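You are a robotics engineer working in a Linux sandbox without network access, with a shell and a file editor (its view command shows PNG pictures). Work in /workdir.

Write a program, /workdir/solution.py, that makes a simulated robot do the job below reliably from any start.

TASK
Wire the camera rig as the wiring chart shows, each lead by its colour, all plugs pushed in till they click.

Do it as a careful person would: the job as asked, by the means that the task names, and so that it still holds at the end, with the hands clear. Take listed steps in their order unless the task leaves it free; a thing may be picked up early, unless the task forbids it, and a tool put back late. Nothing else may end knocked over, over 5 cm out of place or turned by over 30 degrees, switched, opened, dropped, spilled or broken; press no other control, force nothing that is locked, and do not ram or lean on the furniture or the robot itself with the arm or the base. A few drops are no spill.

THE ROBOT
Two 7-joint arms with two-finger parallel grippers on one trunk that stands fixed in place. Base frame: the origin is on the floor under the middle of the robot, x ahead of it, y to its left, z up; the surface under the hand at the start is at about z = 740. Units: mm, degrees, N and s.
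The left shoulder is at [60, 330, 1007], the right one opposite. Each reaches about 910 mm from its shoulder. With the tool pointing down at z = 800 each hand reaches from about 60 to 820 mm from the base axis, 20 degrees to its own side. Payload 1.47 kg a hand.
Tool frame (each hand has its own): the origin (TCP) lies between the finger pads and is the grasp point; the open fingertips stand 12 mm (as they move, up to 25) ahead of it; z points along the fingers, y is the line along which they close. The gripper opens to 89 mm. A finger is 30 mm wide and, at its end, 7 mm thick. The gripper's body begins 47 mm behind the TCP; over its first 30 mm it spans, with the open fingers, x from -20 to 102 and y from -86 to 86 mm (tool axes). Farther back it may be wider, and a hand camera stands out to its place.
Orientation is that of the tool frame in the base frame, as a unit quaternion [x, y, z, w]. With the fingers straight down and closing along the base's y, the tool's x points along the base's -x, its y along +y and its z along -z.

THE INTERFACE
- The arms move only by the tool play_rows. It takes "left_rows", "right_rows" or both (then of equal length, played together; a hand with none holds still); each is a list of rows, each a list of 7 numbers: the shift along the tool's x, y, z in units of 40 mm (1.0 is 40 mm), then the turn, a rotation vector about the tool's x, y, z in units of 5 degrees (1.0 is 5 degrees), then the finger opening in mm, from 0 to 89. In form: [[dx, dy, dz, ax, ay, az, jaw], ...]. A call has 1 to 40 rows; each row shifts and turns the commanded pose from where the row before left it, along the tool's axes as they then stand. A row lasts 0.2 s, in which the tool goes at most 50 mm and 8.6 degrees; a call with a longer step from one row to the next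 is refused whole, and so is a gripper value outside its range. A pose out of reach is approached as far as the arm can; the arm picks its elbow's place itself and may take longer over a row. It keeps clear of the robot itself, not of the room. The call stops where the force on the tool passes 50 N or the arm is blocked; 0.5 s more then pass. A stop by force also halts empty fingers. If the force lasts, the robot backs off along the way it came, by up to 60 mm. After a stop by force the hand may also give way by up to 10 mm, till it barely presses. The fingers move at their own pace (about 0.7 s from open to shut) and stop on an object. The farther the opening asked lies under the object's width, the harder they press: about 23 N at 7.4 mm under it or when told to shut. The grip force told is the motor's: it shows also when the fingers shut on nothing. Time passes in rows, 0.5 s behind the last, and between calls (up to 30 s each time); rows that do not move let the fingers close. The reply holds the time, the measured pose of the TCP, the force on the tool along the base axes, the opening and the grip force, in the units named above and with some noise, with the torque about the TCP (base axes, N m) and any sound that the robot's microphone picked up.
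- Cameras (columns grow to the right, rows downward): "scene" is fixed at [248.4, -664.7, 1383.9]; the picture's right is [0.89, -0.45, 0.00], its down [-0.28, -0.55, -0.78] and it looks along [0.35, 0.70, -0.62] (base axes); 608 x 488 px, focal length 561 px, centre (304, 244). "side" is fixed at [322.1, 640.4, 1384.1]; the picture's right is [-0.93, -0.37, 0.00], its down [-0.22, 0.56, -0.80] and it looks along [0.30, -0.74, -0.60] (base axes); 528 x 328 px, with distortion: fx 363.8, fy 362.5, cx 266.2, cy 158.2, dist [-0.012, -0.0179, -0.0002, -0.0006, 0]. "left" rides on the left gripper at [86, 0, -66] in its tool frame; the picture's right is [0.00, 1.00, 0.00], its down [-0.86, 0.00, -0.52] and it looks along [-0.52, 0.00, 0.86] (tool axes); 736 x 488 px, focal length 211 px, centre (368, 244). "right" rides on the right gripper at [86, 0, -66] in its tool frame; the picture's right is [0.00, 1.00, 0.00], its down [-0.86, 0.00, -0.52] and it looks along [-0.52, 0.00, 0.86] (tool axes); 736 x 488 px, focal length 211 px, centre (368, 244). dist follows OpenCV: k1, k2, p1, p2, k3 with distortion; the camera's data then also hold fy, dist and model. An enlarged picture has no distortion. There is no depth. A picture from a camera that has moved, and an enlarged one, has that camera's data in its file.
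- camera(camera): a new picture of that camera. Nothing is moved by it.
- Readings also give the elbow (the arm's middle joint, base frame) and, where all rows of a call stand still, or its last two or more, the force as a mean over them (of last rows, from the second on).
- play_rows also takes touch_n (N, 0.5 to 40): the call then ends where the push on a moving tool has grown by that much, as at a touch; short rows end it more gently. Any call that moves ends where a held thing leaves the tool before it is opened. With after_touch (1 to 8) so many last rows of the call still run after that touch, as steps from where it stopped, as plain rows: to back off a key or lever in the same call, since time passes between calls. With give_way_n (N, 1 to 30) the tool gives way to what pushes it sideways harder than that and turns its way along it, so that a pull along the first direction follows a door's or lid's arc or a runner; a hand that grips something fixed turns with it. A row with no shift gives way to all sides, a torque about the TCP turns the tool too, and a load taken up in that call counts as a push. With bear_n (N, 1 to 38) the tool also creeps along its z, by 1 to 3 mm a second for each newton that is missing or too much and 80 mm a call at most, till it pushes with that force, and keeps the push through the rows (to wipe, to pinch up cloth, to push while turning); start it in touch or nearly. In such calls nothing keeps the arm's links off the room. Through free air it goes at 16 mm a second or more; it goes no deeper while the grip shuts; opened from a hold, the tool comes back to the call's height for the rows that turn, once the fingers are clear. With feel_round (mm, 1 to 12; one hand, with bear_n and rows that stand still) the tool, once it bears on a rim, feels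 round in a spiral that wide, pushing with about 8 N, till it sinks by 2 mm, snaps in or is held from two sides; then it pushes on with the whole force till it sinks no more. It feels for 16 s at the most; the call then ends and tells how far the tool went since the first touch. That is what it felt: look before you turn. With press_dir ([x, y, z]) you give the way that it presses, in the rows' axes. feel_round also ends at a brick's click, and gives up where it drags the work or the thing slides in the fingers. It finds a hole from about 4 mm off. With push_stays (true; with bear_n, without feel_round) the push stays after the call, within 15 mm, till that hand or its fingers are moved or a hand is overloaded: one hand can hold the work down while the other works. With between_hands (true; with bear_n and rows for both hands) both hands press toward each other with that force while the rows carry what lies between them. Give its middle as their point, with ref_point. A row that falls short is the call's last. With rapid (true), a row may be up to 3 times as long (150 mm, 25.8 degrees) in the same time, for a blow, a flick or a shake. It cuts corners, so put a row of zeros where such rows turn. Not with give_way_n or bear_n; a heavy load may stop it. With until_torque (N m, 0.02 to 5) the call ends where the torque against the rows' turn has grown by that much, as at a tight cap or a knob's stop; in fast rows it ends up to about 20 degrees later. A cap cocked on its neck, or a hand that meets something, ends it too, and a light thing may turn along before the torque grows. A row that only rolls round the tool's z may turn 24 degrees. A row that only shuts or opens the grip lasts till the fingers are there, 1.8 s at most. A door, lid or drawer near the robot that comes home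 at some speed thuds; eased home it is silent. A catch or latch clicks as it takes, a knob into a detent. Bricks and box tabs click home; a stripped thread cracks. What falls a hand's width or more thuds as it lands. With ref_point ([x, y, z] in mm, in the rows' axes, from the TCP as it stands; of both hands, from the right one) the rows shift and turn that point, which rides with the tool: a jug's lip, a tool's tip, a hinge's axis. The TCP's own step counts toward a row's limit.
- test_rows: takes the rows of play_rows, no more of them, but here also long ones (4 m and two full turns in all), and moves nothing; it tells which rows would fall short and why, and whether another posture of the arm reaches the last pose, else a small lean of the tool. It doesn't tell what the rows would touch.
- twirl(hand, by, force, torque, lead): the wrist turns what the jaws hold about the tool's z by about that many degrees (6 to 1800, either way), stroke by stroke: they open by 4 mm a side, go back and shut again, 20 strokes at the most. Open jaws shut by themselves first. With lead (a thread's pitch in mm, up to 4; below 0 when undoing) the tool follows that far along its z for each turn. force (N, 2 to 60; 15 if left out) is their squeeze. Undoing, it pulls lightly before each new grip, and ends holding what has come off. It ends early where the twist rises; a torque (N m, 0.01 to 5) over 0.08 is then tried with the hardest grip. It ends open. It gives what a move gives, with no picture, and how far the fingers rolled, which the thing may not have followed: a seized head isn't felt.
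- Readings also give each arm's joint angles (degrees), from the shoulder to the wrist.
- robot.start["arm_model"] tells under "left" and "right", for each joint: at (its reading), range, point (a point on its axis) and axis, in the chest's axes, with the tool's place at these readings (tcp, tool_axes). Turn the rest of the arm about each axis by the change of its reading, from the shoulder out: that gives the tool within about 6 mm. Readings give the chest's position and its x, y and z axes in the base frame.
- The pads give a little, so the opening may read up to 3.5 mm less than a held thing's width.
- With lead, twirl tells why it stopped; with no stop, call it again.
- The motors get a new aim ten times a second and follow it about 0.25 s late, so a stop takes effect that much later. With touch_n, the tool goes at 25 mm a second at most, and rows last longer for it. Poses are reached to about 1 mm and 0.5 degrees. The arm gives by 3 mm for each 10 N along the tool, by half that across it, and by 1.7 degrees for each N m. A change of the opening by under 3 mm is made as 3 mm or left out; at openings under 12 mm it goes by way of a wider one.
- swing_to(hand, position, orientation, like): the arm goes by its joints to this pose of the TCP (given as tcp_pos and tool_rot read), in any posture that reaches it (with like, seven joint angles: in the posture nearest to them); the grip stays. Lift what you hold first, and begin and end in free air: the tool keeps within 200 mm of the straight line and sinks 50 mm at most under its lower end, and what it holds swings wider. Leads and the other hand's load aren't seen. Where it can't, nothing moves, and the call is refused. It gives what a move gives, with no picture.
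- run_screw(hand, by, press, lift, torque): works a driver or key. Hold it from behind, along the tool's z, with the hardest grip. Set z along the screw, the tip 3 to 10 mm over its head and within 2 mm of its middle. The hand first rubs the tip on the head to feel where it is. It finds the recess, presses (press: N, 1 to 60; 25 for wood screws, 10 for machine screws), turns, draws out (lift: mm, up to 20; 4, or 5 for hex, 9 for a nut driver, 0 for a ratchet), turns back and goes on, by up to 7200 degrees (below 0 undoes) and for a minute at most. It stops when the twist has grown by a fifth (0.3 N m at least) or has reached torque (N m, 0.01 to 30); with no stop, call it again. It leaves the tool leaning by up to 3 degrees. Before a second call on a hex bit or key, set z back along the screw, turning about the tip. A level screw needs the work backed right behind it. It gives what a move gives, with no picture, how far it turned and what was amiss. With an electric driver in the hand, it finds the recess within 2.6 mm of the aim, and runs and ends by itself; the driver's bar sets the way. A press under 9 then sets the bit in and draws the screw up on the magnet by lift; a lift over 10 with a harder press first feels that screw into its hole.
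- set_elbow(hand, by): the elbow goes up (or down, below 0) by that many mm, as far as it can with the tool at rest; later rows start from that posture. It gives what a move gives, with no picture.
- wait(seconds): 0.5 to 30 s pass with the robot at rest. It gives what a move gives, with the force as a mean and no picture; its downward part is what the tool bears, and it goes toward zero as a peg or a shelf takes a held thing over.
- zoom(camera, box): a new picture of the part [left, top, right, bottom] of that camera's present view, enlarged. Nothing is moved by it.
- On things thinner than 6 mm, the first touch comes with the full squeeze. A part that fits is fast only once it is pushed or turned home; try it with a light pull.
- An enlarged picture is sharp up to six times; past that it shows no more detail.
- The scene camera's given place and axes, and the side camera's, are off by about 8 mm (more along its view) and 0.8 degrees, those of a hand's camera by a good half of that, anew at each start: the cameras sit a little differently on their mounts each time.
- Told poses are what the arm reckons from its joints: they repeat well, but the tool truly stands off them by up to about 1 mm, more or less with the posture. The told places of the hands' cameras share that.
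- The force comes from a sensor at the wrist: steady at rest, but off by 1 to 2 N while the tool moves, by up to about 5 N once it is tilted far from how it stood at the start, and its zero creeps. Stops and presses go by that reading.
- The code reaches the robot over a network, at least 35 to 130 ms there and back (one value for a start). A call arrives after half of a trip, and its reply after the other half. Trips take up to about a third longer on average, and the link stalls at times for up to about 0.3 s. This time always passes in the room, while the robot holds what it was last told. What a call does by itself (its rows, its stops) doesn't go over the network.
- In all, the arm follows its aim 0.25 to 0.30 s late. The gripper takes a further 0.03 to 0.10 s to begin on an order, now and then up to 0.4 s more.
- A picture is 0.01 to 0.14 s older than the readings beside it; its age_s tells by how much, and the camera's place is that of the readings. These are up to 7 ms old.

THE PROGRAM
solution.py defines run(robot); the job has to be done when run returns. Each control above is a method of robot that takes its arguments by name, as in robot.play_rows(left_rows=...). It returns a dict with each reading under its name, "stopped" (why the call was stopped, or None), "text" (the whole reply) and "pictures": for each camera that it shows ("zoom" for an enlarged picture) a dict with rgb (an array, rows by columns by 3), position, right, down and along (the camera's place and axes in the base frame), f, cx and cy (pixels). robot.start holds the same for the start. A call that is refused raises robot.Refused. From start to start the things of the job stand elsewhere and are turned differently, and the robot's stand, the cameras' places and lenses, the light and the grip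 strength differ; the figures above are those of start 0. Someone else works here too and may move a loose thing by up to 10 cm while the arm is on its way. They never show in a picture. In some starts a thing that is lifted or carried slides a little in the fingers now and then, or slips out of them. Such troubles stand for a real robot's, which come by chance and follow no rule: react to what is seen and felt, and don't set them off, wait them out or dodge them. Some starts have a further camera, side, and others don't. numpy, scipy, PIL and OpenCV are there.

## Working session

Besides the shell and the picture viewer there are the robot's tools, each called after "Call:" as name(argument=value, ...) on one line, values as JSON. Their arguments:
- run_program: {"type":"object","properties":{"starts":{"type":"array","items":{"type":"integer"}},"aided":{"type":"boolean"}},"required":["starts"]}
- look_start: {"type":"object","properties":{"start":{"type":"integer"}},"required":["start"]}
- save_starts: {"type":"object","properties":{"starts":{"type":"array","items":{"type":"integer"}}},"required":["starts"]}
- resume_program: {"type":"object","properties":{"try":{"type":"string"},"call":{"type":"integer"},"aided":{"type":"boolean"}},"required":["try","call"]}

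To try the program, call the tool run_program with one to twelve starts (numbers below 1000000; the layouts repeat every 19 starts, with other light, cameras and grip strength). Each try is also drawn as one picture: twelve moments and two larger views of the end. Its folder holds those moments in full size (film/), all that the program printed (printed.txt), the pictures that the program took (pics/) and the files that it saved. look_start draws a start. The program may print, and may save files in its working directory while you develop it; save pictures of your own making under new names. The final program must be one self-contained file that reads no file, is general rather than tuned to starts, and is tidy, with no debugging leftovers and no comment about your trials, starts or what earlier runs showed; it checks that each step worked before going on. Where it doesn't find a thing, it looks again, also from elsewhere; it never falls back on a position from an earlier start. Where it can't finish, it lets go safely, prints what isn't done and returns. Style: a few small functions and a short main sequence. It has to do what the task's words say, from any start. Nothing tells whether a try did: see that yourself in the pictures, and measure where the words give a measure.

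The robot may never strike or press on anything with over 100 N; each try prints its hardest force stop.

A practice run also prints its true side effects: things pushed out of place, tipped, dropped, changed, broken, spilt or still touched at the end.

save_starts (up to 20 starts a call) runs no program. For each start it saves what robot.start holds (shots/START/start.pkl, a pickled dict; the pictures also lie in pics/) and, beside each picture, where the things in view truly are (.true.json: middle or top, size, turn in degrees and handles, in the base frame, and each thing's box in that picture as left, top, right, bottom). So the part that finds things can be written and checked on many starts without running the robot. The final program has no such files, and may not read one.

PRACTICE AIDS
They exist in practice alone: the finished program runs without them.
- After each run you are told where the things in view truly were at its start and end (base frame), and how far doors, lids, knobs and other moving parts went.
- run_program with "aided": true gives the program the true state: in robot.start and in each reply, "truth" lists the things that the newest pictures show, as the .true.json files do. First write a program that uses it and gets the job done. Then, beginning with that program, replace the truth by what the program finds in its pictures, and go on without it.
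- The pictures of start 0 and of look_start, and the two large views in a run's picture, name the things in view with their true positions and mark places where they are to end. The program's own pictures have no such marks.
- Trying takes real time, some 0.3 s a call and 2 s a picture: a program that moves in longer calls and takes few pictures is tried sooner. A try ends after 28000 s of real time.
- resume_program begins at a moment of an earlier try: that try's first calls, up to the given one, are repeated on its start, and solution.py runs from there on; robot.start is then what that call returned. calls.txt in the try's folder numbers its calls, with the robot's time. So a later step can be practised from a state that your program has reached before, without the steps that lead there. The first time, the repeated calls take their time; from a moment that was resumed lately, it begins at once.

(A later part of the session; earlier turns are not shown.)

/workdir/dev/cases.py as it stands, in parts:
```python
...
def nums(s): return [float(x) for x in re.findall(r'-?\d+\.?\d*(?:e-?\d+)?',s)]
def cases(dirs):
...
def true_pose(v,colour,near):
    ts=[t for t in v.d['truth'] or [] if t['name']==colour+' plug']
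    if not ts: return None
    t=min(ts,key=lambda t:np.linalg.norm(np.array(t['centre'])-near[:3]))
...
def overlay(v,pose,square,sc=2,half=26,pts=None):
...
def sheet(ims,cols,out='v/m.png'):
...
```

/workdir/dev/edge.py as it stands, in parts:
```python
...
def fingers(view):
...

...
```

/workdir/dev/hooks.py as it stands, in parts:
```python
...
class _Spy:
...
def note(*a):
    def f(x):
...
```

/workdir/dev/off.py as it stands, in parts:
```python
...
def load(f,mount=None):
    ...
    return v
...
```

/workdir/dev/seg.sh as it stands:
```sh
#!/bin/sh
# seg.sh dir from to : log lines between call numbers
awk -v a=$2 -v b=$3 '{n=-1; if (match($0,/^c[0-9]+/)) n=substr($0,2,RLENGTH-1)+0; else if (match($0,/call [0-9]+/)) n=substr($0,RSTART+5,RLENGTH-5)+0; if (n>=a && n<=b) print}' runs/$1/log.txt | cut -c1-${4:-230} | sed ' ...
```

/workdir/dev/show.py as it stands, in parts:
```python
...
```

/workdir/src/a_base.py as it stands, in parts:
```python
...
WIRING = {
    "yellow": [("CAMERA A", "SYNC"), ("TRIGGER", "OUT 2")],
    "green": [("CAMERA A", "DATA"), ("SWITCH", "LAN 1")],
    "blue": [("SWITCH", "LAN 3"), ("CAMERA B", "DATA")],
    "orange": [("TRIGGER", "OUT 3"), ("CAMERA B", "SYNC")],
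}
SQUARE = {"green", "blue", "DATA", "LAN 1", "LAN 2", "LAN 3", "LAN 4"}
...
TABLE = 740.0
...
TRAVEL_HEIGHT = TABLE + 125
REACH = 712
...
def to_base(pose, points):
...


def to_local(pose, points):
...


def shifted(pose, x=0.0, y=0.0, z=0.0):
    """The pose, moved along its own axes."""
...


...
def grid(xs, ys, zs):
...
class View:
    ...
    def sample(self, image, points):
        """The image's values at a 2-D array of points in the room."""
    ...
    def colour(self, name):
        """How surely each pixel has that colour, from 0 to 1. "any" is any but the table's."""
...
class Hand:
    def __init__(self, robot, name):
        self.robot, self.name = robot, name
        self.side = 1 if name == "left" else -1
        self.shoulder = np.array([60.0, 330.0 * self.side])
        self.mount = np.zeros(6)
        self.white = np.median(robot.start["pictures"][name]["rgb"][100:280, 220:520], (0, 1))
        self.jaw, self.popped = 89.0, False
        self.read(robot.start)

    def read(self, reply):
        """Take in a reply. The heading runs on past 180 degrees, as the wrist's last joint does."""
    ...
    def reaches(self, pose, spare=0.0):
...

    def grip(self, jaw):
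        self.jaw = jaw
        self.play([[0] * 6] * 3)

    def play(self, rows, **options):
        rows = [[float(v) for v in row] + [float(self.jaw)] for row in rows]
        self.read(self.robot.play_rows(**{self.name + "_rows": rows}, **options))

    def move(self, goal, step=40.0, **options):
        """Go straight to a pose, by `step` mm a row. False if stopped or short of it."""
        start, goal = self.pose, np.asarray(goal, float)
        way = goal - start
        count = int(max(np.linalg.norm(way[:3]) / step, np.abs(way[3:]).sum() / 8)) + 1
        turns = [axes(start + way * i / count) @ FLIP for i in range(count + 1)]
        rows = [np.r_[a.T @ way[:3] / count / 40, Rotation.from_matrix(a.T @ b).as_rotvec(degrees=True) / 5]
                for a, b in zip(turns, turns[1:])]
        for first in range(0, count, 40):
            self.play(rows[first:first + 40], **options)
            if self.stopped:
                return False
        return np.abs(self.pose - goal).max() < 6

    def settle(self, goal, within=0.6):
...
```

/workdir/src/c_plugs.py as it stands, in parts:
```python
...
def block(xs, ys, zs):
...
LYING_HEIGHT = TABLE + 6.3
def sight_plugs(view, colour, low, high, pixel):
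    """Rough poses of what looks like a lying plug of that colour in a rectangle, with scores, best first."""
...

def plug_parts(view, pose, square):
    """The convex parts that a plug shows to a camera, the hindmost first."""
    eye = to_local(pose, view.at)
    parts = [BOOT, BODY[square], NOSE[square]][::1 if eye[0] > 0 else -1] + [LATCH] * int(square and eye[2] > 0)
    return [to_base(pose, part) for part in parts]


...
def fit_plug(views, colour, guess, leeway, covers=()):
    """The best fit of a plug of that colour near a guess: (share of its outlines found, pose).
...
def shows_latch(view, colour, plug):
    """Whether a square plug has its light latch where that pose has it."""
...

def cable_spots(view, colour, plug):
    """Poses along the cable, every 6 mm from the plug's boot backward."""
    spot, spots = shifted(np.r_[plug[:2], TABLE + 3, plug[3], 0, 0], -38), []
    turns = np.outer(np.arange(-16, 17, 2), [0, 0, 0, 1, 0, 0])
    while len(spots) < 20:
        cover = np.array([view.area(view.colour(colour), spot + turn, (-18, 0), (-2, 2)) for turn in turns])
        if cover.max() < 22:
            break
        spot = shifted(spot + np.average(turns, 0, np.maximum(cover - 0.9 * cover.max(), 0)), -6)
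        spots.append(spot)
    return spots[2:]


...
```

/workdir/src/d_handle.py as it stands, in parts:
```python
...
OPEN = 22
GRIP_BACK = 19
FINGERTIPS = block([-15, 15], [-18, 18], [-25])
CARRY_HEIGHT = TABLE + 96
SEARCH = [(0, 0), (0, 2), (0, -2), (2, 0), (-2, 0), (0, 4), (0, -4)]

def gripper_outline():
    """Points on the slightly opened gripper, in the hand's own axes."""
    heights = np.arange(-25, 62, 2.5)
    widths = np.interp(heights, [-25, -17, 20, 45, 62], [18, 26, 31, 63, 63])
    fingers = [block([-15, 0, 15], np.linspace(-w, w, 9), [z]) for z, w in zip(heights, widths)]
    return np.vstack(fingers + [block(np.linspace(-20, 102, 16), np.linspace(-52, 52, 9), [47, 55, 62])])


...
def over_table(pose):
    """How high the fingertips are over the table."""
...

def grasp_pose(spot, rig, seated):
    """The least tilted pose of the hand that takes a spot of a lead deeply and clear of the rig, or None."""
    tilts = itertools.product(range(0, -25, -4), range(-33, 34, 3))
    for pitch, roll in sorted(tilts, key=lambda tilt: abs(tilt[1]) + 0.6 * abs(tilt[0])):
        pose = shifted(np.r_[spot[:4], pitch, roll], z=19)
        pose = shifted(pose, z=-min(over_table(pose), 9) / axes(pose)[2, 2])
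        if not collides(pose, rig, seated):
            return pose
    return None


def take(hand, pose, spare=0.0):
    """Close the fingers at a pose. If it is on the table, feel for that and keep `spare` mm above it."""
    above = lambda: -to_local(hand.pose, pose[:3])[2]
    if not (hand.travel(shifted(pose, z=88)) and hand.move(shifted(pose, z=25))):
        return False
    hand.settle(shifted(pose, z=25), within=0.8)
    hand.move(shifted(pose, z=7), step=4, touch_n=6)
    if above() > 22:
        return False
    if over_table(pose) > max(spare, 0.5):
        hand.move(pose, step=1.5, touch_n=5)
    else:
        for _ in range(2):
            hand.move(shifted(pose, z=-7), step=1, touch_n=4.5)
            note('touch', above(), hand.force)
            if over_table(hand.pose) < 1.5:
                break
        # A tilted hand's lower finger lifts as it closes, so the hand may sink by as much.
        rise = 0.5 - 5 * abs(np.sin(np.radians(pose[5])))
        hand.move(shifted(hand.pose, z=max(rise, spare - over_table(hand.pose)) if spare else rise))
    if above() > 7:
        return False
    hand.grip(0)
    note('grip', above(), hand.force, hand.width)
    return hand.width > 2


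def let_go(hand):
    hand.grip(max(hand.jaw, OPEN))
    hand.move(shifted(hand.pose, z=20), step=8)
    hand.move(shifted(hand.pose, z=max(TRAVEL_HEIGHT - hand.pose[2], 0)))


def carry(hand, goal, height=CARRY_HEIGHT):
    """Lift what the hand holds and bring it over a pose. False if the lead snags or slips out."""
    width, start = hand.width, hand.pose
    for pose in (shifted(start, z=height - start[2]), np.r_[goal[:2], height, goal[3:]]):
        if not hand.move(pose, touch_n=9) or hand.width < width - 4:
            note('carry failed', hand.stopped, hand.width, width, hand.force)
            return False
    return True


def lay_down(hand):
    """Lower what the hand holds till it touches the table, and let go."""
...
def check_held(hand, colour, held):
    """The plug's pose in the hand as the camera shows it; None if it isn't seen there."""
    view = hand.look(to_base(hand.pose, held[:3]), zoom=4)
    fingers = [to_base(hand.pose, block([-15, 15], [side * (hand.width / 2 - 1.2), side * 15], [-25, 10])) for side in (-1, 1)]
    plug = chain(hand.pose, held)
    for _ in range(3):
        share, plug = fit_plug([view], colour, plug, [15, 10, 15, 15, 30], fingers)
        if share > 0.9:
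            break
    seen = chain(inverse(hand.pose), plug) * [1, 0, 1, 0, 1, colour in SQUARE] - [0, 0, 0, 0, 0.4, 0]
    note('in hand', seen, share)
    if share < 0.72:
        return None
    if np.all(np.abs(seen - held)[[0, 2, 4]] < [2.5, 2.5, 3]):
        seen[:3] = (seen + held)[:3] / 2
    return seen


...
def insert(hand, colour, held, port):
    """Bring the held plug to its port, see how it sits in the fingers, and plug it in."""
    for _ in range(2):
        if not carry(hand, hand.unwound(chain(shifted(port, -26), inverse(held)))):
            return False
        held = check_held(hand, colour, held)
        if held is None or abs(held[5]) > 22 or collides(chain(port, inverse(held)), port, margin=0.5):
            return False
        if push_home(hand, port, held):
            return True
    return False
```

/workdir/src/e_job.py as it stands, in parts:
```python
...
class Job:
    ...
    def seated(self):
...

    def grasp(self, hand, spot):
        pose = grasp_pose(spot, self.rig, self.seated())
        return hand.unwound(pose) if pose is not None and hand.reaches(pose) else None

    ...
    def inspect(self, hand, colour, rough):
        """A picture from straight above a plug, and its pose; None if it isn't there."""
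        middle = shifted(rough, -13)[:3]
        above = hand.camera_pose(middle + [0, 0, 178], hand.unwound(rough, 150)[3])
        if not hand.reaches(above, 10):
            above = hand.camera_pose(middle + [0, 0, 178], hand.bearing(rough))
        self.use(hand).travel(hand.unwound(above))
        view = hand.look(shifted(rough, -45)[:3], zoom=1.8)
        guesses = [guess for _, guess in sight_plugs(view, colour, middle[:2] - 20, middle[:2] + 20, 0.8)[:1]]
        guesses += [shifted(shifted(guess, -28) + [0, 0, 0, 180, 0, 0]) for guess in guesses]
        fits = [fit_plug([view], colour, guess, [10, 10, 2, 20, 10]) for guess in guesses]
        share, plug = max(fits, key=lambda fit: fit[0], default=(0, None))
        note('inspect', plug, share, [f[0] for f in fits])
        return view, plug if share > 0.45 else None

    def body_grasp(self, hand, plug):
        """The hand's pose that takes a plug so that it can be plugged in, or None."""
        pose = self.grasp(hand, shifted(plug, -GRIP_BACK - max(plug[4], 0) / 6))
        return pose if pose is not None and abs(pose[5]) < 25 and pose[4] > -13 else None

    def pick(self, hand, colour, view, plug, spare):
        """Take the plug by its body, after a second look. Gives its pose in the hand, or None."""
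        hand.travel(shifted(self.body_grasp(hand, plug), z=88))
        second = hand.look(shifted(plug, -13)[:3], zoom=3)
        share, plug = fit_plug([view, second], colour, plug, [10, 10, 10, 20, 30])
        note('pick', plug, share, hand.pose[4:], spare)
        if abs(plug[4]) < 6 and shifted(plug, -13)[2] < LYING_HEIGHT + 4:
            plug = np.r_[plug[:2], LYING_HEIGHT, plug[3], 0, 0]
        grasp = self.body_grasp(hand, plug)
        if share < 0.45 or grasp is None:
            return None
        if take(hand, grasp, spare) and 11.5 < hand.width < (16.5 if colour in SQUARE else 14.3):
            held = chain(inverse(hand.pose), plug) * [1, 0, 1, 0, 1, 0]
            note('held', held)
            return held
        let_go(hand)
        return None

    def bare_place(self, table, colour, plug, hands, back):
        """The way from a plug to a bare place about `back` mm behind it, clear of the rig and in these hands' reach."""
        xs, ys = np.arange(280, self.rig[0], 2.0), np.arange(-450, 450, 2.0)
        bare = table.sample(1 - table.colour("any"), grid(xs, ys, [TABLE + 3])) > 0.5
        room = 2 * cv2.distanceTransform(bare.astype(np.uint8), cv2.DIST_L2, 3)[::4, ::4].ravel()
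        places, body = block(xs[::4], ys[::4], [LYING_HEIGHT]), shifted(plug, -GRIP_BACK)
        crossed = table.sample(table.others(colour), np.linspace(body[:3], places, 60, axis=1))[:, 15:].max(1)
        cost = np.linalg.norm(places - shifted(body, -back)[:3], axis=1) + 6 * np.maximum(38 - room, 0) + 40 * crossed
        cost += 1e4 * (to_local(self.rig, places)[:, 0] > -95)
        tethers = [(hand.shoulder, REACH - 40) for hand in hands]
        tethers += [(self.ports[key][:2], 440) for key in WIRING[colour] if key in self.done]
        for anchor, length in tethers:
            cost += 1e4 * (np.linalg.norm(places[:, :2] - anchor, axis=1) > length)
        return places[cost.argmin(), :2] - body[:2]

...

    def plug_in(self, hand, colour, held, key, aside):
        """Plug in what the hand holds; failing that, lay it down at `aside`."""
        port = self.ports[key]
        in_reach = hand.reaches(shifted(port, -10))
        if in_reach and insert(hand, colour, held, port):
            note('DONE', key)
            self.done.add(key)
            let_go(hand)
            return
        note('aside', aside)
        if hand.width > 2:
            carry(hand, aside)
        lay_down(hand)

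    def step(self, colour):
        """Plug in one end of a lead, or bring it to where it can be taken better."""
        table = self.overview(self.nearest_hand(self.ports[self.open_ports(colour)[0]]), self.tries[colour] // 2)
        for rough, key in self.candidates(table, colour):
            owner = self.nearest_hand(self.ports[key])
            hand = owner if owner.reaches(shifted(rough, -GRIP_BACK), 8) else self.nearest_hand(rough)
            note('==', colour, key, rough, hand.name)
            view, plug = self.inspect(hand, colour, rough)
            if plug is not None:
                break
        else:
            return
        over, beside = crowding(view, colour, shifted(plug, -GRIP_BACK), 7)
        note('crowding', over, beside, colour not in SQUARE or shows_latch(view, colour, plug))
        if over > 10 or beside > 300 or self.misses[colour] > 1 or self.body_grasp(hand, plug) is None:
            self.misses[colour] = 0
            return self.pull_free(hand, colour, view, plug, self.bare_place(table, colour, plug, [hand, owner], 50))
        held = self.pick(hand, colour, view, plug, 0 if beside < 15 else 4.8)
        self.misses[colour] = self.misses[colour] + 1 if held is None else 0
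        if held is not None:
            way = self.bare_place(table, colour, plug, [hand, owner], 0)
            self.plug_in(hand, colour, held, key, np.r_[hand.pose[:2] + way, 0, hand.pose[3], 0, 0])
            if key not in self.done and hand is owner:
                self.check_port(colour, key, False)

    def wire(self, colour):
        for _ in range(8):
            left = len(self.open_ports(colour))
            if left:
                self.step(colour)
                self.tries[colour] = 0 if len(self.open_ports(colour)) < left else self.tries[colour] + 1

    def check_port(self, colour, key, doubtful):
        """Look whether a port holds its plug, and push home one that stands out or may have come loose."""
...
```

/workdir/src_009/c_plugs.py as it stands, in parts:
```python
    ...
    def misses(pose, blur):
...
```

View /workdir/v/m.png

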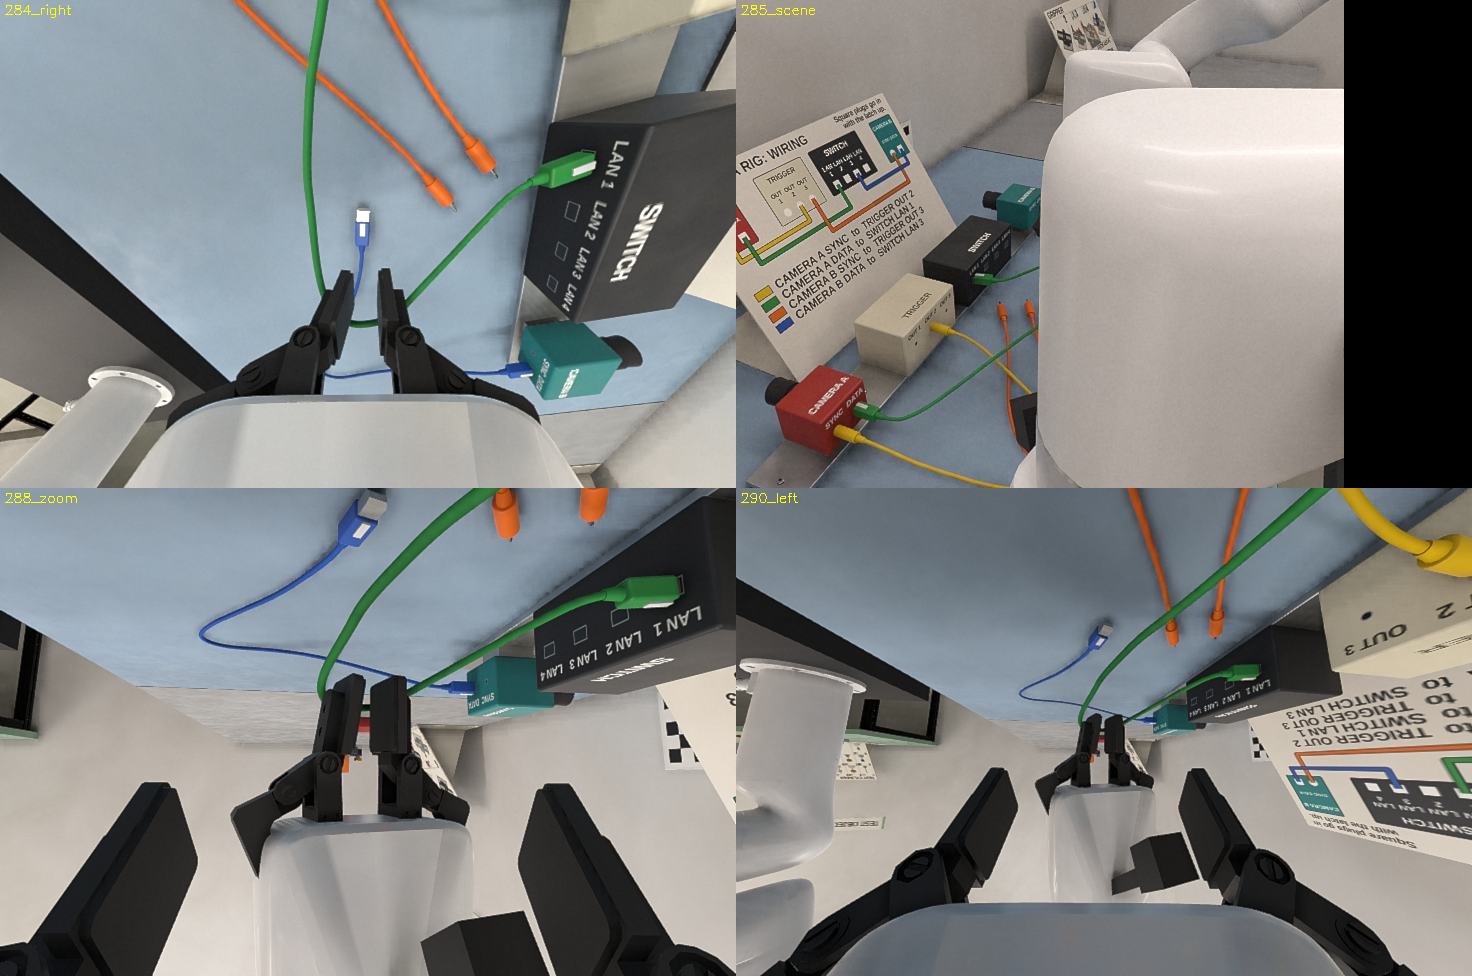

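```bash
cd /workdir; dev/seg.sh 010_start8 510 675 200 | grep -v "stop=\|overview\|touch" | cut -c1-150; python dev/show.py 010_start8 37 39 45 47 83 87 91 93 98
```

```text
 [v079] left call 512 yellow plug [688.0, 343.0, 790.0] hd 0.0 tilt 90 local [ 80.7 35.4 -94.8]
c512 check (CAMERA A, DATA) None False
 [v080] left call 515 yellow plug [688.0, 343.0, 790.0] hd 0.0 tilt 90 local [ 81.8 -1. -92.6]
c515 check (CAMERA A, SYNC) -1 False
 [v081] left call 518 
c518 == green (SWITCH, LAN 1) [605.5 -45.3 746.3 50. 0. 0. ] left
 [v082] left call 522 green plug [575.0, -53.0, 746.0] hd 61.0 tilt 90 local [ 74.2 17.9 -112.4]
c522 inspect [601.9 -44.3 745.8 56.3 0.8 0. ] 0.88 (0.88, 0.48)
c522 crowding 2.17 405.51 True
c522 pull free (190.32, 342.02, 522.19, 740.35, 332.00, 158.09, 72.56, 44.21, 31.90, 34.67, 142.40, 399.69, 432.28) 44.21 [ 554.6 -123.1 765. 66.1 0. 
c529 grip 0.20 [-0.2 -0.1 -0.3] 4.00
 [v083] left call 538 
c538 == green (CAMERA A, DATA) [561.5 -21.4 746.3 60. 0. 0. ] left
 [v084] left call 542 green plug [537.0, -66.0, 754.0] hd 30.0 tilt 100 local [ 49.2 -0.7 -104.2]
c542 inspect [559.8 -18.5 746. 69.4 -1.1 0.6] 0.84 (0.84, 0.49)
c542 crowding 0.00 5.46 True
 [v085] left call 546 green plug [556.0, -31.0, 746.0] hd 69.0 tilt 90 local [ 4.1 -0.3 -107. ]
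c546 pick [559.8 -18.6 746.2 69.5 -0.3 0.4] 0.86 [-0.4 -0.3] 0
c555 grip -0.20 [-0.2 -0.4 0. ] 14.40
c555 held [ 18.9 0. -18.5 0. 0.1 0. ]
 [v086] left call 559 green plug [659.0, 307.0, 817.0] hd 1.0 tilt 90 local [ 6.9 -0.1 -18. ]
c559 in hand [ 18. -0. -19. 0. -0.4 0.3] 0.97
c563 in? 0 0 [-4.8 -0.1 -0.4 -0.1 -0.1 0.1] [ 0.3 -0.1 -1.3]
c564 push 20 True [-17.9 0.2 18.6] [-1.6 -0.3 -0.9]
c564 DONE (CAMERA A, DATA)
 [v087] left call 570 
c570 == green (SWITCH, LAN 1) [597.5 17.4 746.3 -60. 0. 0. ] left
 [v088] left call 574 green plug [591.0, 30.0, 749.0] hd 124.0 tilt 88 local [ 84.7 1. -109.2]
c574 inspect [596.7 19.9 746.9 -56.8 2. 19.3] 0.70 (0.70, 0.45)
c574 crowding 0.00 32.37 False
 [v089] left call 578 green plug [591.0, 30.0, 749.0] hd 124.0 tilt 88 local [ 7.4 0.7 -104. ]
c578 pick [596.6 20. 745.7 -56.7 4.6 19.4] 0.63 [-0.1 -0.1] 4.80
c585 grip 4.70 [ 0. -0.1 -0.5] 14.40
c585 held [ 19.2 -0. -23.3 0. -0.3 -0. ]
 [v090] left call 589 green plug [660.0, 12.0, 813.0] hd -180.0 tilt 88 local [ 6.5 -0.9 -22.8]
c589 in hand [ 17.9 -0. -24.6 -0. 1.4 -0.5] 0.75
c593 in? 0 0 [-4.9 -0.2 -0.2 0.1 0.3 0.2] [-1.2 -0.2 -0.8]
c594 push 20 False [-18.7 -0.5 23.2] [-2.2 0.4 -0.1]
c595 push 30 False [-17.8 -0.7 23.1] [-0.9 -0.3 -0.7]
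 [v091] left call 600 green plug [661.0, 12.0, 813.0] hd -180.0 tilt 92 local [ 6.9 -0.3 -22.8]
c600 in hand [ 17.6 -0. -24. 0. -0.4 -1. ] 0.75
c604 in? 0 0 [-4.5 -0.4 -0.6 -0.1 0.6 0.2] [ 0.4 -0.3 -1. ]
c605 push 20 False [-17.7 -0.5 23.4] [-1. -0.1 -1.1]
c606 push 30 False [-17.2 -0.6 23.2] [-3.5 0.4 0.1]
c607 aside [552. -1.7 0. -56.8 0. 0. ]
 [v092] left call 616 
c616 check (SWITCH, LAN 1) None False
 [v093] left call 619 
c619 == green (SWITCH, LAN 1) [567.5 -17.1 746.3 -60. 0. 0. ] left
 [v094] left call 623 green plug [561.0, -6.0, 750.0] hd 119.0 tilt 90 local [ 86.5 0.3 -107.6]
c623 inspect [566. -16.5 748.2 -60.5 4.5 21.2] 0.66 (0.66, 0.39)
c623 crowding 0.00 61.78 False
 [v095] left call 627 green plug [561.0, -6.0, 750.0] hd 119.0 tilt 90 local [ 7.3 -0.1 -102.8]
c627 pick [566. -16.4 748.2 -60.5 4.2 21.4] 0.61 [-0.1 0.5] 4.80
c635 grip 4.90 [-0.1 -0.2 -0.5] 18.90
 [v096] left call 641 
c641 == green (SWITCH, LAN 1) [569. -21.6 746.3 -60. 0. 0. ] left
 [v097] left call 645 green plug [561.0, -6.0, 750.0] hd 120.0 tilt 90 local [ 81.9 0.2 -108.7]
c645 inspect [566. -15.8 746.6 -60.1 7.7 22.4] 0.69 (0.69, 0.60)
c645 crowding 0.00 73.95 False
 [v098] left call 649 green plug [561.0, -6.0, 750.0] hd 120.0 tilt 90 local [ 9.4 0.4 -103.2]
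c649 pick [566.1 -15.8 747.3 -60. 3.7 22.9] 0.62 [-0.1 0.1] 4.80
c656 grip 5.10 [ 0.2 -0.5 0.1] 13.60
c656 held [ 18.8 0. -23.7 0. -0.3 -0. ]
 [v099] left call 660 green plug [660.0, 11.0, 813.0] hd -172.0 tilt 89 local [ 6.6 -0.8 -22.7]
c660 in hand [ 4.9 -0. -33.2 0. -0.5 3.9] 0.61
c660 aside [527.6 -50.4 0. -60.1 0. 0. ]
 [v100] left call 669 
c669 check (SWITCH, LAN 1) None False
 [v101] left call 672 
c672 == green (SWITCH, LAN 1) [535.9 -63.8 746.3 -80. 0. 0. ] left
```

View /workdir/v/m.png

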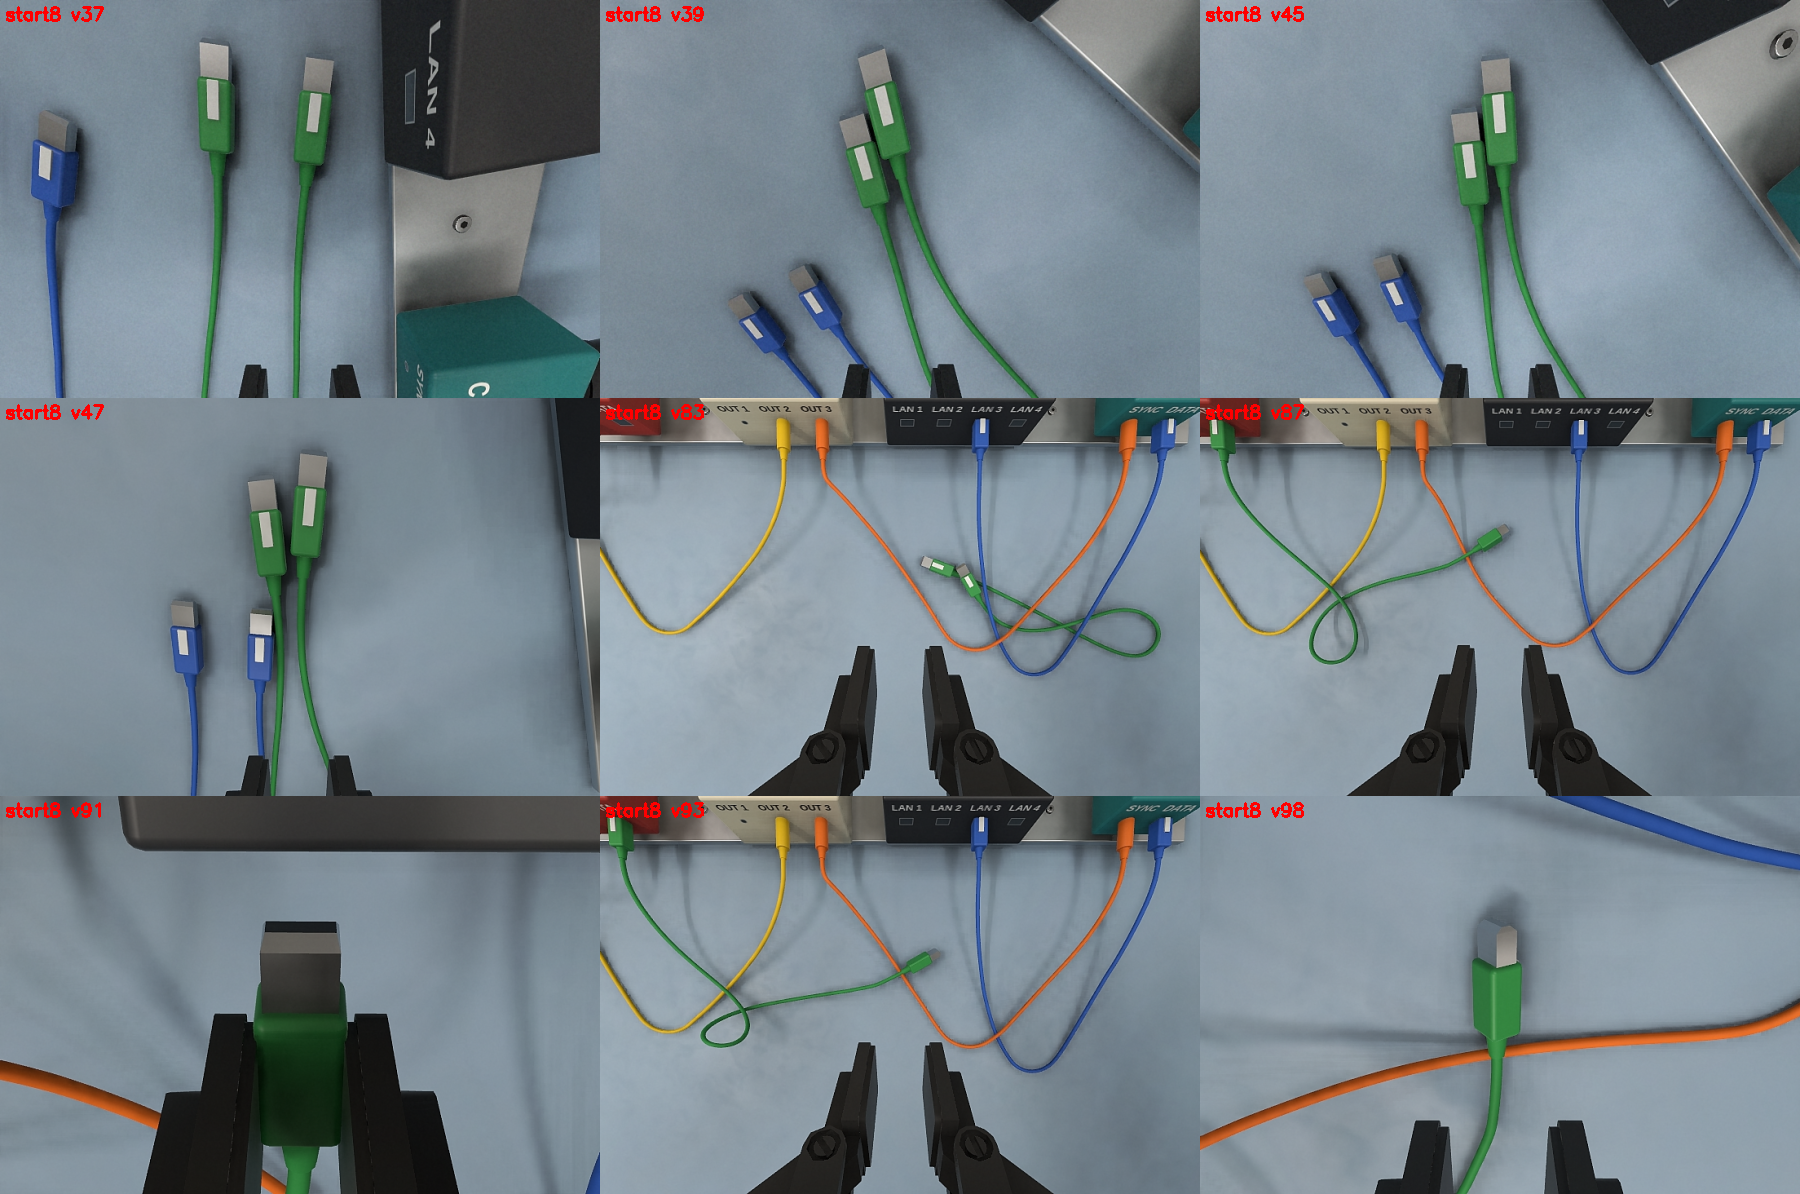

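```bash
cd /workdir; cat > dev/ins.py <<'E'
import sys,glob,re
rows=[]
for d in sorted(glob.glob(sys.argv[1])):
    cur=None
    for l in open(d+'/log.txt'):
        l=re.sub(' +',' ',l.strip())
        if ' == ' in l: col=l.split()[2]; key=l.split('(')[1].split(')')[0]; cur=None
        if re.match(r'c\d+ grip',l): w=l.split()[-1]
        if re.match(r'c\d+ check',l): cur=None
        if ' in hand ' in l:
            n=[float(x) for x in re.findall(r'-?\d+\.?\d*',l.split('in hand')[1])]
            cur=[d.split('start')[1],l.split()[0],col,key,w,n[0],n[2],n[4],n[5],n[6],'']; rows.append(cur)
        if cur and ' in? ' in l: cur[-1]+=' (%s,%s)%s'%(l.split()[2],l.split()[3],re.findall(r'-?\d+\.?\d*',l.split('[')[1])[0])
        if cur and ' push ' in l: cur[-1]+=' p%s%s'%(l.split()[2],l.split()[3][0])
n=0
for r in rows:
    if r[-1].count('(')>1 or 'F' in r[-1] or abs(r[8])>3 or abs(r[7])>8 and r[-1]: print(*r)
    elif r[-1]: n+=1
print(n,'clean')
E
python dev/ins.py 'runs/010_*'; grep -h " touch " runs/010_*/log.txt | awk '{printf "%.0f\n",$3}' | sort -n | uniq -c | tr '\n' ';'; grep -h " check " runs/010_*/log.txt | awk '{print $(NF-1)}' | sort | uniq -c | tr '\n' ';'
```

```text
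0 c130 green SWITCH, LAN 1 16.40 18.2 -25.6 2.8 18.0 0.95  (0,0)-5.4 p20F p30T
0 c162 green CAMERA A, DATA 14.80 26.6 -28.8 7.5 -5.6 0.99  (0,0)-5.8 p20T
1 c133 green SWITCH, LAN 1 16.40 17.9 -23.5 0.6 10.7 0.96  (0,0)-9.7 p20F p30F
1 c143 green SWITCH, LAN 1 16.40 17.7 -25.0 3.4 7.6 0.96  (0,0)-4.9 p20T
10 c325 orange CAMERA B, SYNC 12.80 18.6 -22.3 9.2 -0.0 0.97  (0,0)-4.1 p20T
2 c133 green SWITCH, LAN 1 16.00 18.4 -27.4 7.2 15.9 0.97  (0,0)-13. (0,2)-13.3 (0,-2)-13.1 (2,0)-13. (-2,0)-10.5 p20F p30F (0,4)-13.3 (0,-4)-13.2
2 c160 green SWITCH, LAN 1 16.00 18.4 -27.9 7.8 12.6 0.96  (0,0)-5.4 p20F p30T
3 c226 green SWITCH, LAN 1 15.20 17.8 -22.9 0.0 4.4 0.96  (0,0)-5. p20T
3 c562 yellow TRIGGER, OUT 2 12.80 21.7 -26.7 10.9 -0.0 0.97  (0,0)-12. (0,2)-4.2 p20T
4 c78 yellow CAMERA A, SYNC 12.80 20.1 -24.3 7.0 -0.0 0.83  (0,0)-13. (0,2)-12.9 (0,-2)-12.9 (2,0)-5.6 p20F p30F
4 c131 yellow CAMERA A, SYNC 12.80 19.8 -17.7 -0.2 0.0 0.98  (0,0)-13.7 (0,2)-13.8 (0,-2)-13.7 (2,0)-4.6 p20T
4 c237 green SWITCH, LAN 1 16.10 19.7 -23.9 0.8 5.9 0.95  (0,0)-14.1 (0,2)-6.7 p20F p30T
4 c269 green CAMERA A, DATA 14.70 22.5 -27.3 8.9 0.1 0.98  (0,0)-13.2 (0,2)-5. p20T
4 c403 orange TRIGGER, OUT 3 12.30 28.1 -27.5 9.2 -0.0 0.98  (0,0)-8.3 p20F
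5 c98 yellow TRIGGER, OUT 2 12.70 18.1 -18.4 -0.3 -0.0 0.98  (0,0)-10.9 (0,2)-4.1 p20T
6 c213 yellow TRIGGER, OUT 2 11.90 19.0 -25.3 0.3 -0.0 0.97  (0,0)-14.4 (0,2)-14.4 (0,-2)-5.5 p20T
6 c248 green SWITCH, LAN 1 14.40 17.8 -21.2 8.0 -0.3 0.89  (0,0)-11.9 (0,2)-5.9 p20T
6 c306 green CAMERA A, DATA 14.40 18.3 -24.6 8.4 -0.1 0.96  (0,0)-3.6 p20T
7 c70 yellow CAMERA A, SYNC 12.90 19.8 -24.3 7.5 0.0 0.96  (0,0)-13.2 (0,2)-4.4 p20T
7 c104 yellow TRIGGER, OUT 2 12.90 20.8 -19.2 0.6 -0.0 0.96  (0,0)-12.6 (0,2)-4.7 p20T
7 c142 green SWITCH, LAN 1 16.30 17.1 -23.8 0.7 14.6 0.96  (0,0)-7.5 p20F p30T
7 c202 green CAMERA A, DATA 14.80 19.9 -18.2 13.7 1.2 0.99  (0,0)-4.3 p20T
8 c109 yellow CAMERA A, SYNC 12.80 20.4 -17.8 14.5 -0.0 0.98  (0,0)-12. (0,2)-3.6 p20T
8 c589 green SWITCH, LAN 1 14.40 17.9 -24.6 1.4 -0.5 0.75  (0,0)-4.9 p20F p30F
8 c600 green SWITCH, LAN 1 14.40 17.6 -24.0 -0.4 -1.0 0.75  (0,0)-4.5 p20F p30F
8 c660 green SWITCH, LAN 1 13.60 4.9 -33.2 -0.5 3.9 0.61 
9 c130 green SWITCH, LAN 1 15.70 18.0 -22.5 -0.3 4.9 0.96  (0,0)-4.5 p20T
77 clean
      1 -2;     15 -1;     32 -0;     53 0;     21 1;      6 2;      4 3;     23 4;      8 5;      2 6;      1 10;      5 12;      5 13;      2 14;      2 15;     23 -1;      1 -2;     75 0;     16 1;      1 2;     20 None;
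```

```bash
cd /workdir; cp -r src src_010; python - <<'E'
import glob,re,numpy as np
R={}
for d in glob.glob('runs/010_*'):
    for l in open(d+'/log.txt'):
        if ' == ' in l: col=l.split()[2]; hand=l.split()[-1]
        if ' in? ' in l:
            n=[float(x) for x in re.findall(r'-?\d+\.?\d*',l.split('in?')[1])]
            if n[2]>-8: R.setdefault((col in('green','blue'),hand),[]).append(n[3:5])
for k,v in R.items(): print(k,len(v),np.mean(v,0).round(2),np.std(v,0).round(2))
E
python - <<'E'
def sub(f,a,b):
    s=open(f).read(); assert s.count(a)==1,(f,a,s.count(a)); open(f,'w').write(s.replace(a,b))
A='/workdir/src/a_base.py'; C='/workdir/src/c_plugs.py'; D='/workdir/src/d_handle.py'; E='/workdir/src/e_job.py'
sub(A,'''        self.read(robot.start)
''','''        self.read(robot.start)
        self.aim = self.pose
''')
sub(A,'''    def grip(self, jaw):
        self.jaw = jaw
''','''    def held_back(self):
        """Whether something keeps the hand from the pose last commanded."""
        return np.abs(self.pose - self.aim).max() > 4

    def grip(self, jaw):
        if self.held_back():
            self.move(self.pose)
        self.jaw = jaw
''')
sub(A,'''        start, goal = self.pose, np.asarray(goal, float)
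        way = goal - start
''','''        start = self.aim if self.held_back() else self.pose
        self.aim = np.array(goal, float)
        way = self.aim - start
''')
sub(A,'''            if self.stopped:
                return False
        return np.abs(self.pose - goal).max() < 6
''','''            if self.stopped:
                return False
        return np.abs(self.pose - self.aim).max() < 6
''')
sub(A,'''        self.read(self.robot.play_rows(**{self.name + "_rows": rows}, **options))
''','''        self.read(self.robot.play_rows(**{self.name + "_rows": rows}, **options))
        if self.stopped:
            self.aim = self.pose
''')
s=open(C).read()
s=s[:s.index('def cable_spots')]+'''def lead_spots(view, colour, plug):
    """Poses along a lead, every 12 mm from the plug's nose backward, as far as the cable can be followed."""
    spots = [shifted(plug, x) for x in range(4, -45, -12)]
    spot = shifted(np.r_[plug[:2], TABLE + 3, plug[3], 0, 0], -44)
    turns = np.outer(np.arange(-16, 17, 2), [0, 0, 0, 1, 0, 0])
    for count in range(20 if plug[4] < 15 else 0):
        cover = np.array([view.area(view.colour(colour), spot + turn, (-18, 0), (-2, 2)) for turn in turns])
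        if cover.max() < 22:
            break
        spot = shifted(spot + np.average(turns, 0, np.maximum(cover - 0.9 * cover.max(), 0)), -6)
        spots += [spot] * (count % 2)
    return spots


def crowding(view, colour, spot, half_width):
    """Areas (mm²) at a spot of a lead: of other leads over it, and of cables and of plugs where the fingers would go."""
    points = to_base(spot, grid(np.arange(-25.5, 26), np.arange(-29.5, 30), [0]))
    others, anything = view.sample(view.others(colour), points), view.sample(view.colour("any"), points)
    bulk = cv2.morphologyEx(anything, cv2.MORPH_OPEN, cv2.getStructuringElement(cv2.MORPH_ELLIPSE, (9, 9)))
    off = np.abs(np.arange(-29.5, 30)) - half_width
    area = lambda image, low, high: image[10:-10, (off > low) & (off < high)].sum()
    return area(others, -half_width, -2), area(others, -2, 2) + area(anything, 2, 12), area(bulk, 4, 11)
'''
open(C,'w').write(s)

sub(D,'''    return np.vstack(fingers + [block(np.linspace(-20, 102, 16), np.linspace(-52, 52, 9), [47, 55, 62])])
''','''    body = block(np.linspace(-20, 102, 16), np.linspace(-52, 52, 9), [47, 55, 62])
    return np.vstack(fingers + [body, block([-20, 0, 20], [-55, 55], np.arange(70, 200, 10))])
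''')
sub(D,'''def grasp_pose(spot, rig, seated):
    """The least tilted pose of the hand that takes a spot of a lead deeply and clear of the rig, or None."""
    tilts = itertools.product(range(0, -25, -4), range(-33, 34, 3))
    for pitch, roll in sorted(tilts, key=lambda tilt: abs(tilt[1]) + 0.6 * abs(tilt[0])):
''','''def grasp_pose(spot, rig, seated, lean):
    """The hand's pose that takes a spot of a lead deeply and clear of the rig, rolled nearest to `lean`; or None."""
    tilts = itertools.product(range(0, -25, -4), [lean, *range(-33, 34, 3)])
    for pitch, roll in sorted(tilts, key=lambda tilt: abs(tilt[1] - lean) + 0.6 * abs(tilt[0])):
''')
s=open(D).read()
a=s.index('    if over_table(pose) > max(spare, 0.5):'); b=s.index("    if above() > 7:")
s=s[:a]+'''    if over_table(pose) > max(spare, 0.5):
        hand.move(pose, step=1.5, touch_n=5)
    else:
        for _ in range(2):
            hand.move(shifted(pose, z=-7), step=1, touch_n=4.5)
            note('touch', above(), hand.force)
            if over_table(hand.pose) < 2.5:
                break
        else:
            spare = 0
        # A tilted hand's lower finger lifts as it closes, so the hand may sink by as much.
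        hand.move(shifted(hand.pose, z=spare or 0.5 - 5 * abs(np.sin(np.radians(pose[5])))))
'''+s[b:]
a=s.index('def let_go'); b=s.index('def carry')
s=s[:a]+'''def let_go(hand):
    """Open the fingers and rise. A cable that is drawn taut round them gets slack, so that it falls off."""
    hand.grip(max(hand.jaw, OPEN))
    for rise in (20, 40, 40):
        if hand.pose[2] < TRAVEL_HEIGHT:
            hand.move(shifted(hand.pose, z=rise), touch_n=7)
        pull = np.linalg.norm(hand.force[:2])
        if pull > 2.2:
            note('ease', hand.force, hand.pose)
            hand.move(hand.pose + np.r_[30 * hand.force[:2] / pull, 0, 0, 0, 0], touch_n=7)


'''+s[b:]
open(D,'w').write(s)
sub(D,"hand.width < width - 4:","hand.width < max(width - 4, 2):")
sub(D,"    if share < 0.72:\n","    if share < 0.72 or colour in SQUARE and not shows_latch(view, colour, plug):\n")
sub(D,"abs(held[5]) > 22 or","abs(held[5]) > 10 or abs(held[4]) > 35 or")

sub(E,'''    def grasp(self, hand, spot):
        pose = grasp_pose(spot, self.rig, self.seated())
''','''    def grasp(self, hand, spot, lean=0):
        pose = grasp_pose(spot, self.rig, self.seated(), lean)
''')
s=open(E).read()
a=s.index('        guesses = [guess'); b=s.index('    def body_grasp')
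s=s[:a]+'''        for _, flat in sight_plugs(view, colour, middle[:2] - 20, middle[:2] + 20, 0.8)[:1]:
            fits = [fit_plug([view], colour, tail_up(flat, pitch), [10, 10, 2, 20, 12]) for pitch in (0, 25, 50)]
            share, plug = max(fits, key=lambda fit: fit[0] - abs(fit[1][4]) / 500)
            note('inspect', plug, share, [f[0] for f in fits])
            if share > 0.45:
                return view, plug
        return view, None

'''+s[b:]
a=s.index('    def bare_place'); b=s.index('    def plug_in')
s=s[:a]+'''    def bare_place(self, table, colour, plug, hands, clear=95):
        """The way from a plug to the nearest bare place that is so far clear of the rig and in these hands' reach."""
        xs, ys = np.arange(280, self.rig[0], 2.0), np.arange(-450, 450, 2.0)
        bare = table.sample(1 - table.colour("any"), grid(xs, ys, [TABLE + 3])) > 0.5
        room = 2 * cv2.distanceTransform(bare.astype(np.uint8), cv2.DIST_L2, 3)[::4, ::4].ravel()
        places, body = block(xs[::4], ys[::4], [LYING_HEIGHT]), shifted(plug, -GRIP_BACK)
        crossed = table.sample(table.others(colour), np.linspace(body[:3], places, 60, axis=1))[:, 15:].max(1)
        cost = np.linalg.norm(places - body[:3], axis=1) + 6 * np.maximum(38 - room, 0) + 40 * crossed
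        cost += 1e4 * (to_local(self.rig, places)[:, 0] > -clear)
        tethers = [(hand.shoulder, REACH - 40) for hand in hands]
        tethers += [(self.ports[key][:2], 440) for key in WIRING[colour] if key in self.done]
        for anchor, length in tethers:
            cost += 1e4 * (np.linalg.norm(places[:, :2] - anchor, axis=1) > length)
        return np.r_[places[cost.argmin(), :2] - body[:2], 0, 0, 0, 0]

    def shift_lead(self, hand, colour, view, plug, way, tip):
        """Take a lead where the fingers have most room, and lift its plug that way or draw it back by its cable.

        With `tip` (1 or -1) the plug is also rolled over by a quarter turn.
        """
        spots, holds = lead_spots(view, colour, plug), []
        crowds = np.array([crowding(view, colour, spot, 7 if i < 4 else 4) for i, spot in enumerate(spots)])
        for i in range(4 if tip else 0, len(spots)):
            back = shifted(spots[i], -75) - [min(max(plug[0] - self.rig[0] + 60, 0), 30), 0, 0, 0, 0, 0]
            grasp = self.grasp(hand, spots[i], -24 * tip)
            release = self.grasp(hand, spots[i] + way if i < 6 or tip else back, 40 * tip)
            if grasp is not None and release is not None:
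                spare = SHALLOW * (i < 5 and crowds[i, 1] > 15 and not tip)
                cost = crowds[i] @ [4, 0.3 if spare else 1, 3] + crowds[i:i + 6, 0].max() + 8 * i
                holds.append((cost + 3 * abs(grasp[5] + 24 * tip) - 2 * grasp[4], i, grasp, spare, release))
        if holds:
            best = sorted(holds)[:3]
            _, i, grasp, spare, release = best[self.tries[colour] // 3 % len(best)]
            note('pull free', [(h[1], int(h[0])) for h in holds], i, grasp, spare, release - grasp, tip)
            hand.jaw = OPEN if i < 4 else 15
            if take(hand, grasp, spare):
                carry(hand, release, TABLE + 75)
            lay_down(hand)

'''+s[b:]
a=s.index('        over, beside = crowding(view, colour, shifted(plug, -GRIP_BACK), 7)'); b=s.index('    def wire')
s=s[:a]+'''        over, beside, bulk = crowding(view, colour, shifted(plug, -GRIP_BACK), 7)
        tip = 0
        if colour in SQUARE and not shows_latch(view, colour, plug):
            tip = np.sign(plug[5]) if abs(plug[5]) > 8 else (-1) ** (self.tries[colour] // 4)
        note('crowding', over, beside, bulk, not tip)
        way = self.bare_place(table, colour, plug, [hand, owner], 160 if tip else 95)
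        if tip or over > 10 or bulk > 70 or self.misses[colour] > 1 or self.body_grasp(hand, plug) is None:
            self.misses[colour] = 0
            return self.shift_lead(hand, colour, view, plug, way, tip)
        held = self.pick(hand, colour, view, plug, SHALLOW * (beside > 15))
        self.misses[colour] = self.misses[colour] + 1 if held is None else 0
        if held is not None:
            self.plug_in(hand, colour, held, key, hand.pose * [1, 1, 1, 1, 0, 0] + way)
            if key not in self.done and hand is owner:
                self.check_port(colour, key, False)

'''+s[b:]
open(E,'w').write(s)
sub(E,"(16.5 if colour in SQUARE else 14.3)","(17.3 if colour in SQUARE else 14.3)")
sub(E,'''        in_reach = hand.reaches(shifted(port, -10))
        if in_reach and insert(hand, colour, held, port):
''','''        if hand.reaches(shifted(port, -10)) and hand.width < ASKEW and insert(hand, colour, held, port):
''')
sub(D,"GRIP_BACK = 19\n","GRIP_BACK = 19\nSHALLOW = 4.8  # Fingertips this high over the table pass over a cable.\nASKEW = 15.8  # A square plug that reads this wide lies on its corners in the fingers.\n")
sub(C,'def plug_parts','''def tail_up(plug, pitch):
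    """A lying plug's pose, tipped about its middle so that it rests on its front."""
    tipped = shifted(shifted(plug, -13) + [0, 0, 0, 0, pitch, 0], 13)
    tipped[2] = max(LYING_HEIGHT, TABLE + 1.5 + 13 * np.sin(np.radians(pitch)))
    return tipped


def plug_parts''')
E
./build.sh; cat > dev/t_insp.py <<'E'
exec(open('dev/off.py').read()); exec(open('dev/cases.py').read())
cv2.setNumThreads(1)
ims=[]
for d in sorted(glob.glob(sys.argv[1])):
    for l in open(d+'/log.txt'):
        m=re.match(r'  \[v(\d+)\]',l)
        if m: f=f'{d}/v{m[1]}.pkl'
        if ' == ' in l: c=l.split()[2]; rough=np.array(nums(l.split('[')[1])[:6])
        if re.match(r'c\d+ inspect',l):
            v=load(f); mid=shifted(rough,-13)[:3]
            for _,flat in sight_plugs(v,c,mid[:2]-20,mid[:2]+20,0.8)[:1]:
                fits=[fit_plug([v],c,tail_up(flat,p),[10,10,2,20,12]) for p in (0,25,50)]
                q,p=max(fits,key=lambda fit:fit[0]-abs(fit[1][4])/500)
                T=true_pose(v,c,p); cr=np.array(crowding(v,c,shifted(p,-19),7))
                if T is None or abs(T[4]-p[4])>7 or q<0.6 or cr[2]>20:
                    print(f[9:],c,p,round(q,2),np.array([x[0] for x in fits]),None if T is None else T[4],cr,len(lead_spots(v,c,p))); ims.append(overlay(v,p,c in SQUARE,half=40))
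sheet(ims[:21],7,'v/m2.png')
E
time python dev/t_insp.py 'runs/010_start[3-8]'
```

```text
(False, 'left') 36 [-0.05  0.08] [0.92 0.88]
(True, 'right') 34 [-0.   -0.54] [0.43 0.47]
(True, 'left') 17 [-0.01 -0.31] [0.69 0.26]
(False, 'right') 13 [0.28 0.08] [0.55 0.57]
start3/v041.pkl yellow [ 673.01  340.3   746.25 -166.04    0.58   -0.  ] 0.4 [0.4  0.47 0.47] None [  1.53 136.46  66.27] 5
start3/v094.pkl yellow [674.93 292.93 745.31 -33.75  44.71  -0.  ] 0.58 [0.5  0.58 0.58] 49.0 [142.19 299.05 136.3 ] 5
start4/v045.pkl blue [504.85 -84.37 746.04 121.75   2.37  -0.18] 0.85 [0.85 0.85 0.5 ] 0.0 [  0.   285.92 150.33] 15
start6/v029.pkl yellow [549.22 132.79 745.82 -94.52   5.76   0.  ] 0.71 [0.71 0.67 0.58] 0.0 [  4.83 173.79  39.05] 15
start6/v032.pkl yellow [549.15 132.98 746.88 -94.13   3.94   0.  ] 0.68 [0.68 0.67 0.56] 0.0 [  0.37 168.47  24.01] 15
start6/v036.pkl yellow [605.52 130.91 747.53 -82.68   6.59  -0.  ] 0.74 [0.72 0.74 0.54] 0.0 [  6.34 171.97  34.75] 15
start6/v044.pkl green [609.07 -64.06 746.57  45.62   3.    -1.04] 0.77 [0.77 0.75 0.5 ] 0.0 [  0.   122.58  27.31] 15
start6/v051.pkl blue [538.19 -53.49 749.2   70.43   0.98   0.35] 0.96 [0.96 0.79 0.66] 0.0 [  0.   101.72  53.07] 15
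start7/v042.pkl orange [516.22  22.03 745.95 -78.83  11.67   0.  ] 0.56 [0.56 0.58 0.49] 0.0 [ 19.46 217.99   0.  ] 15
start8/v039.pkl green [652.82 -81.24 746.55  45.65   1.25  -1.43] 0.95 [0.95 0.83 0.5 ] 0.0 [  0.   269.32 190.89] 15
start8/v042.pkl green [652.73 -81.11 746.6   45.61   1.2   -1.15] 0.94 [0.94 0.84 0.56] 0.0 [  0.   286.26 200.94] 15
start8/v045.pkl green [652.81 -81.1  746.56  45.52   1.03  -1.2 ] 0.93 [0.93 0.84 0.52] 0.0 [  0.   288.25 202.  ] 15
start8/v047.pkl green [577.79 -40.74 745.18  65.68   3.25  -0.09] 0.78 [0.78 0.65 0.44] 0.0 [  0.   263.94 193.28] 15
start8/v050.pkl green [578.2  -40.72 745.78  65.48   1.53  -0.07] 0.76 [0.76 0.69 0.44] 0.0 [  0.   225.31 163.16] 15
start8/v053.pkl blue [545.44 -89.49 746.66  54.99   1.12  -0.35] 0.97 [0.97 0.97 0.5 ] 0.0 [  0.   182.81  41.34] 15
start8/v082.pkl green [601.78 -44.52 746.6   56.39   2.93  -0.05] 0.9 [0.88 0.9  0.48] 0.0 [  2.91 394.8  206.7 ] 15
real	0m59.918s
user	0m58.858s
sys	0m1.044s
```

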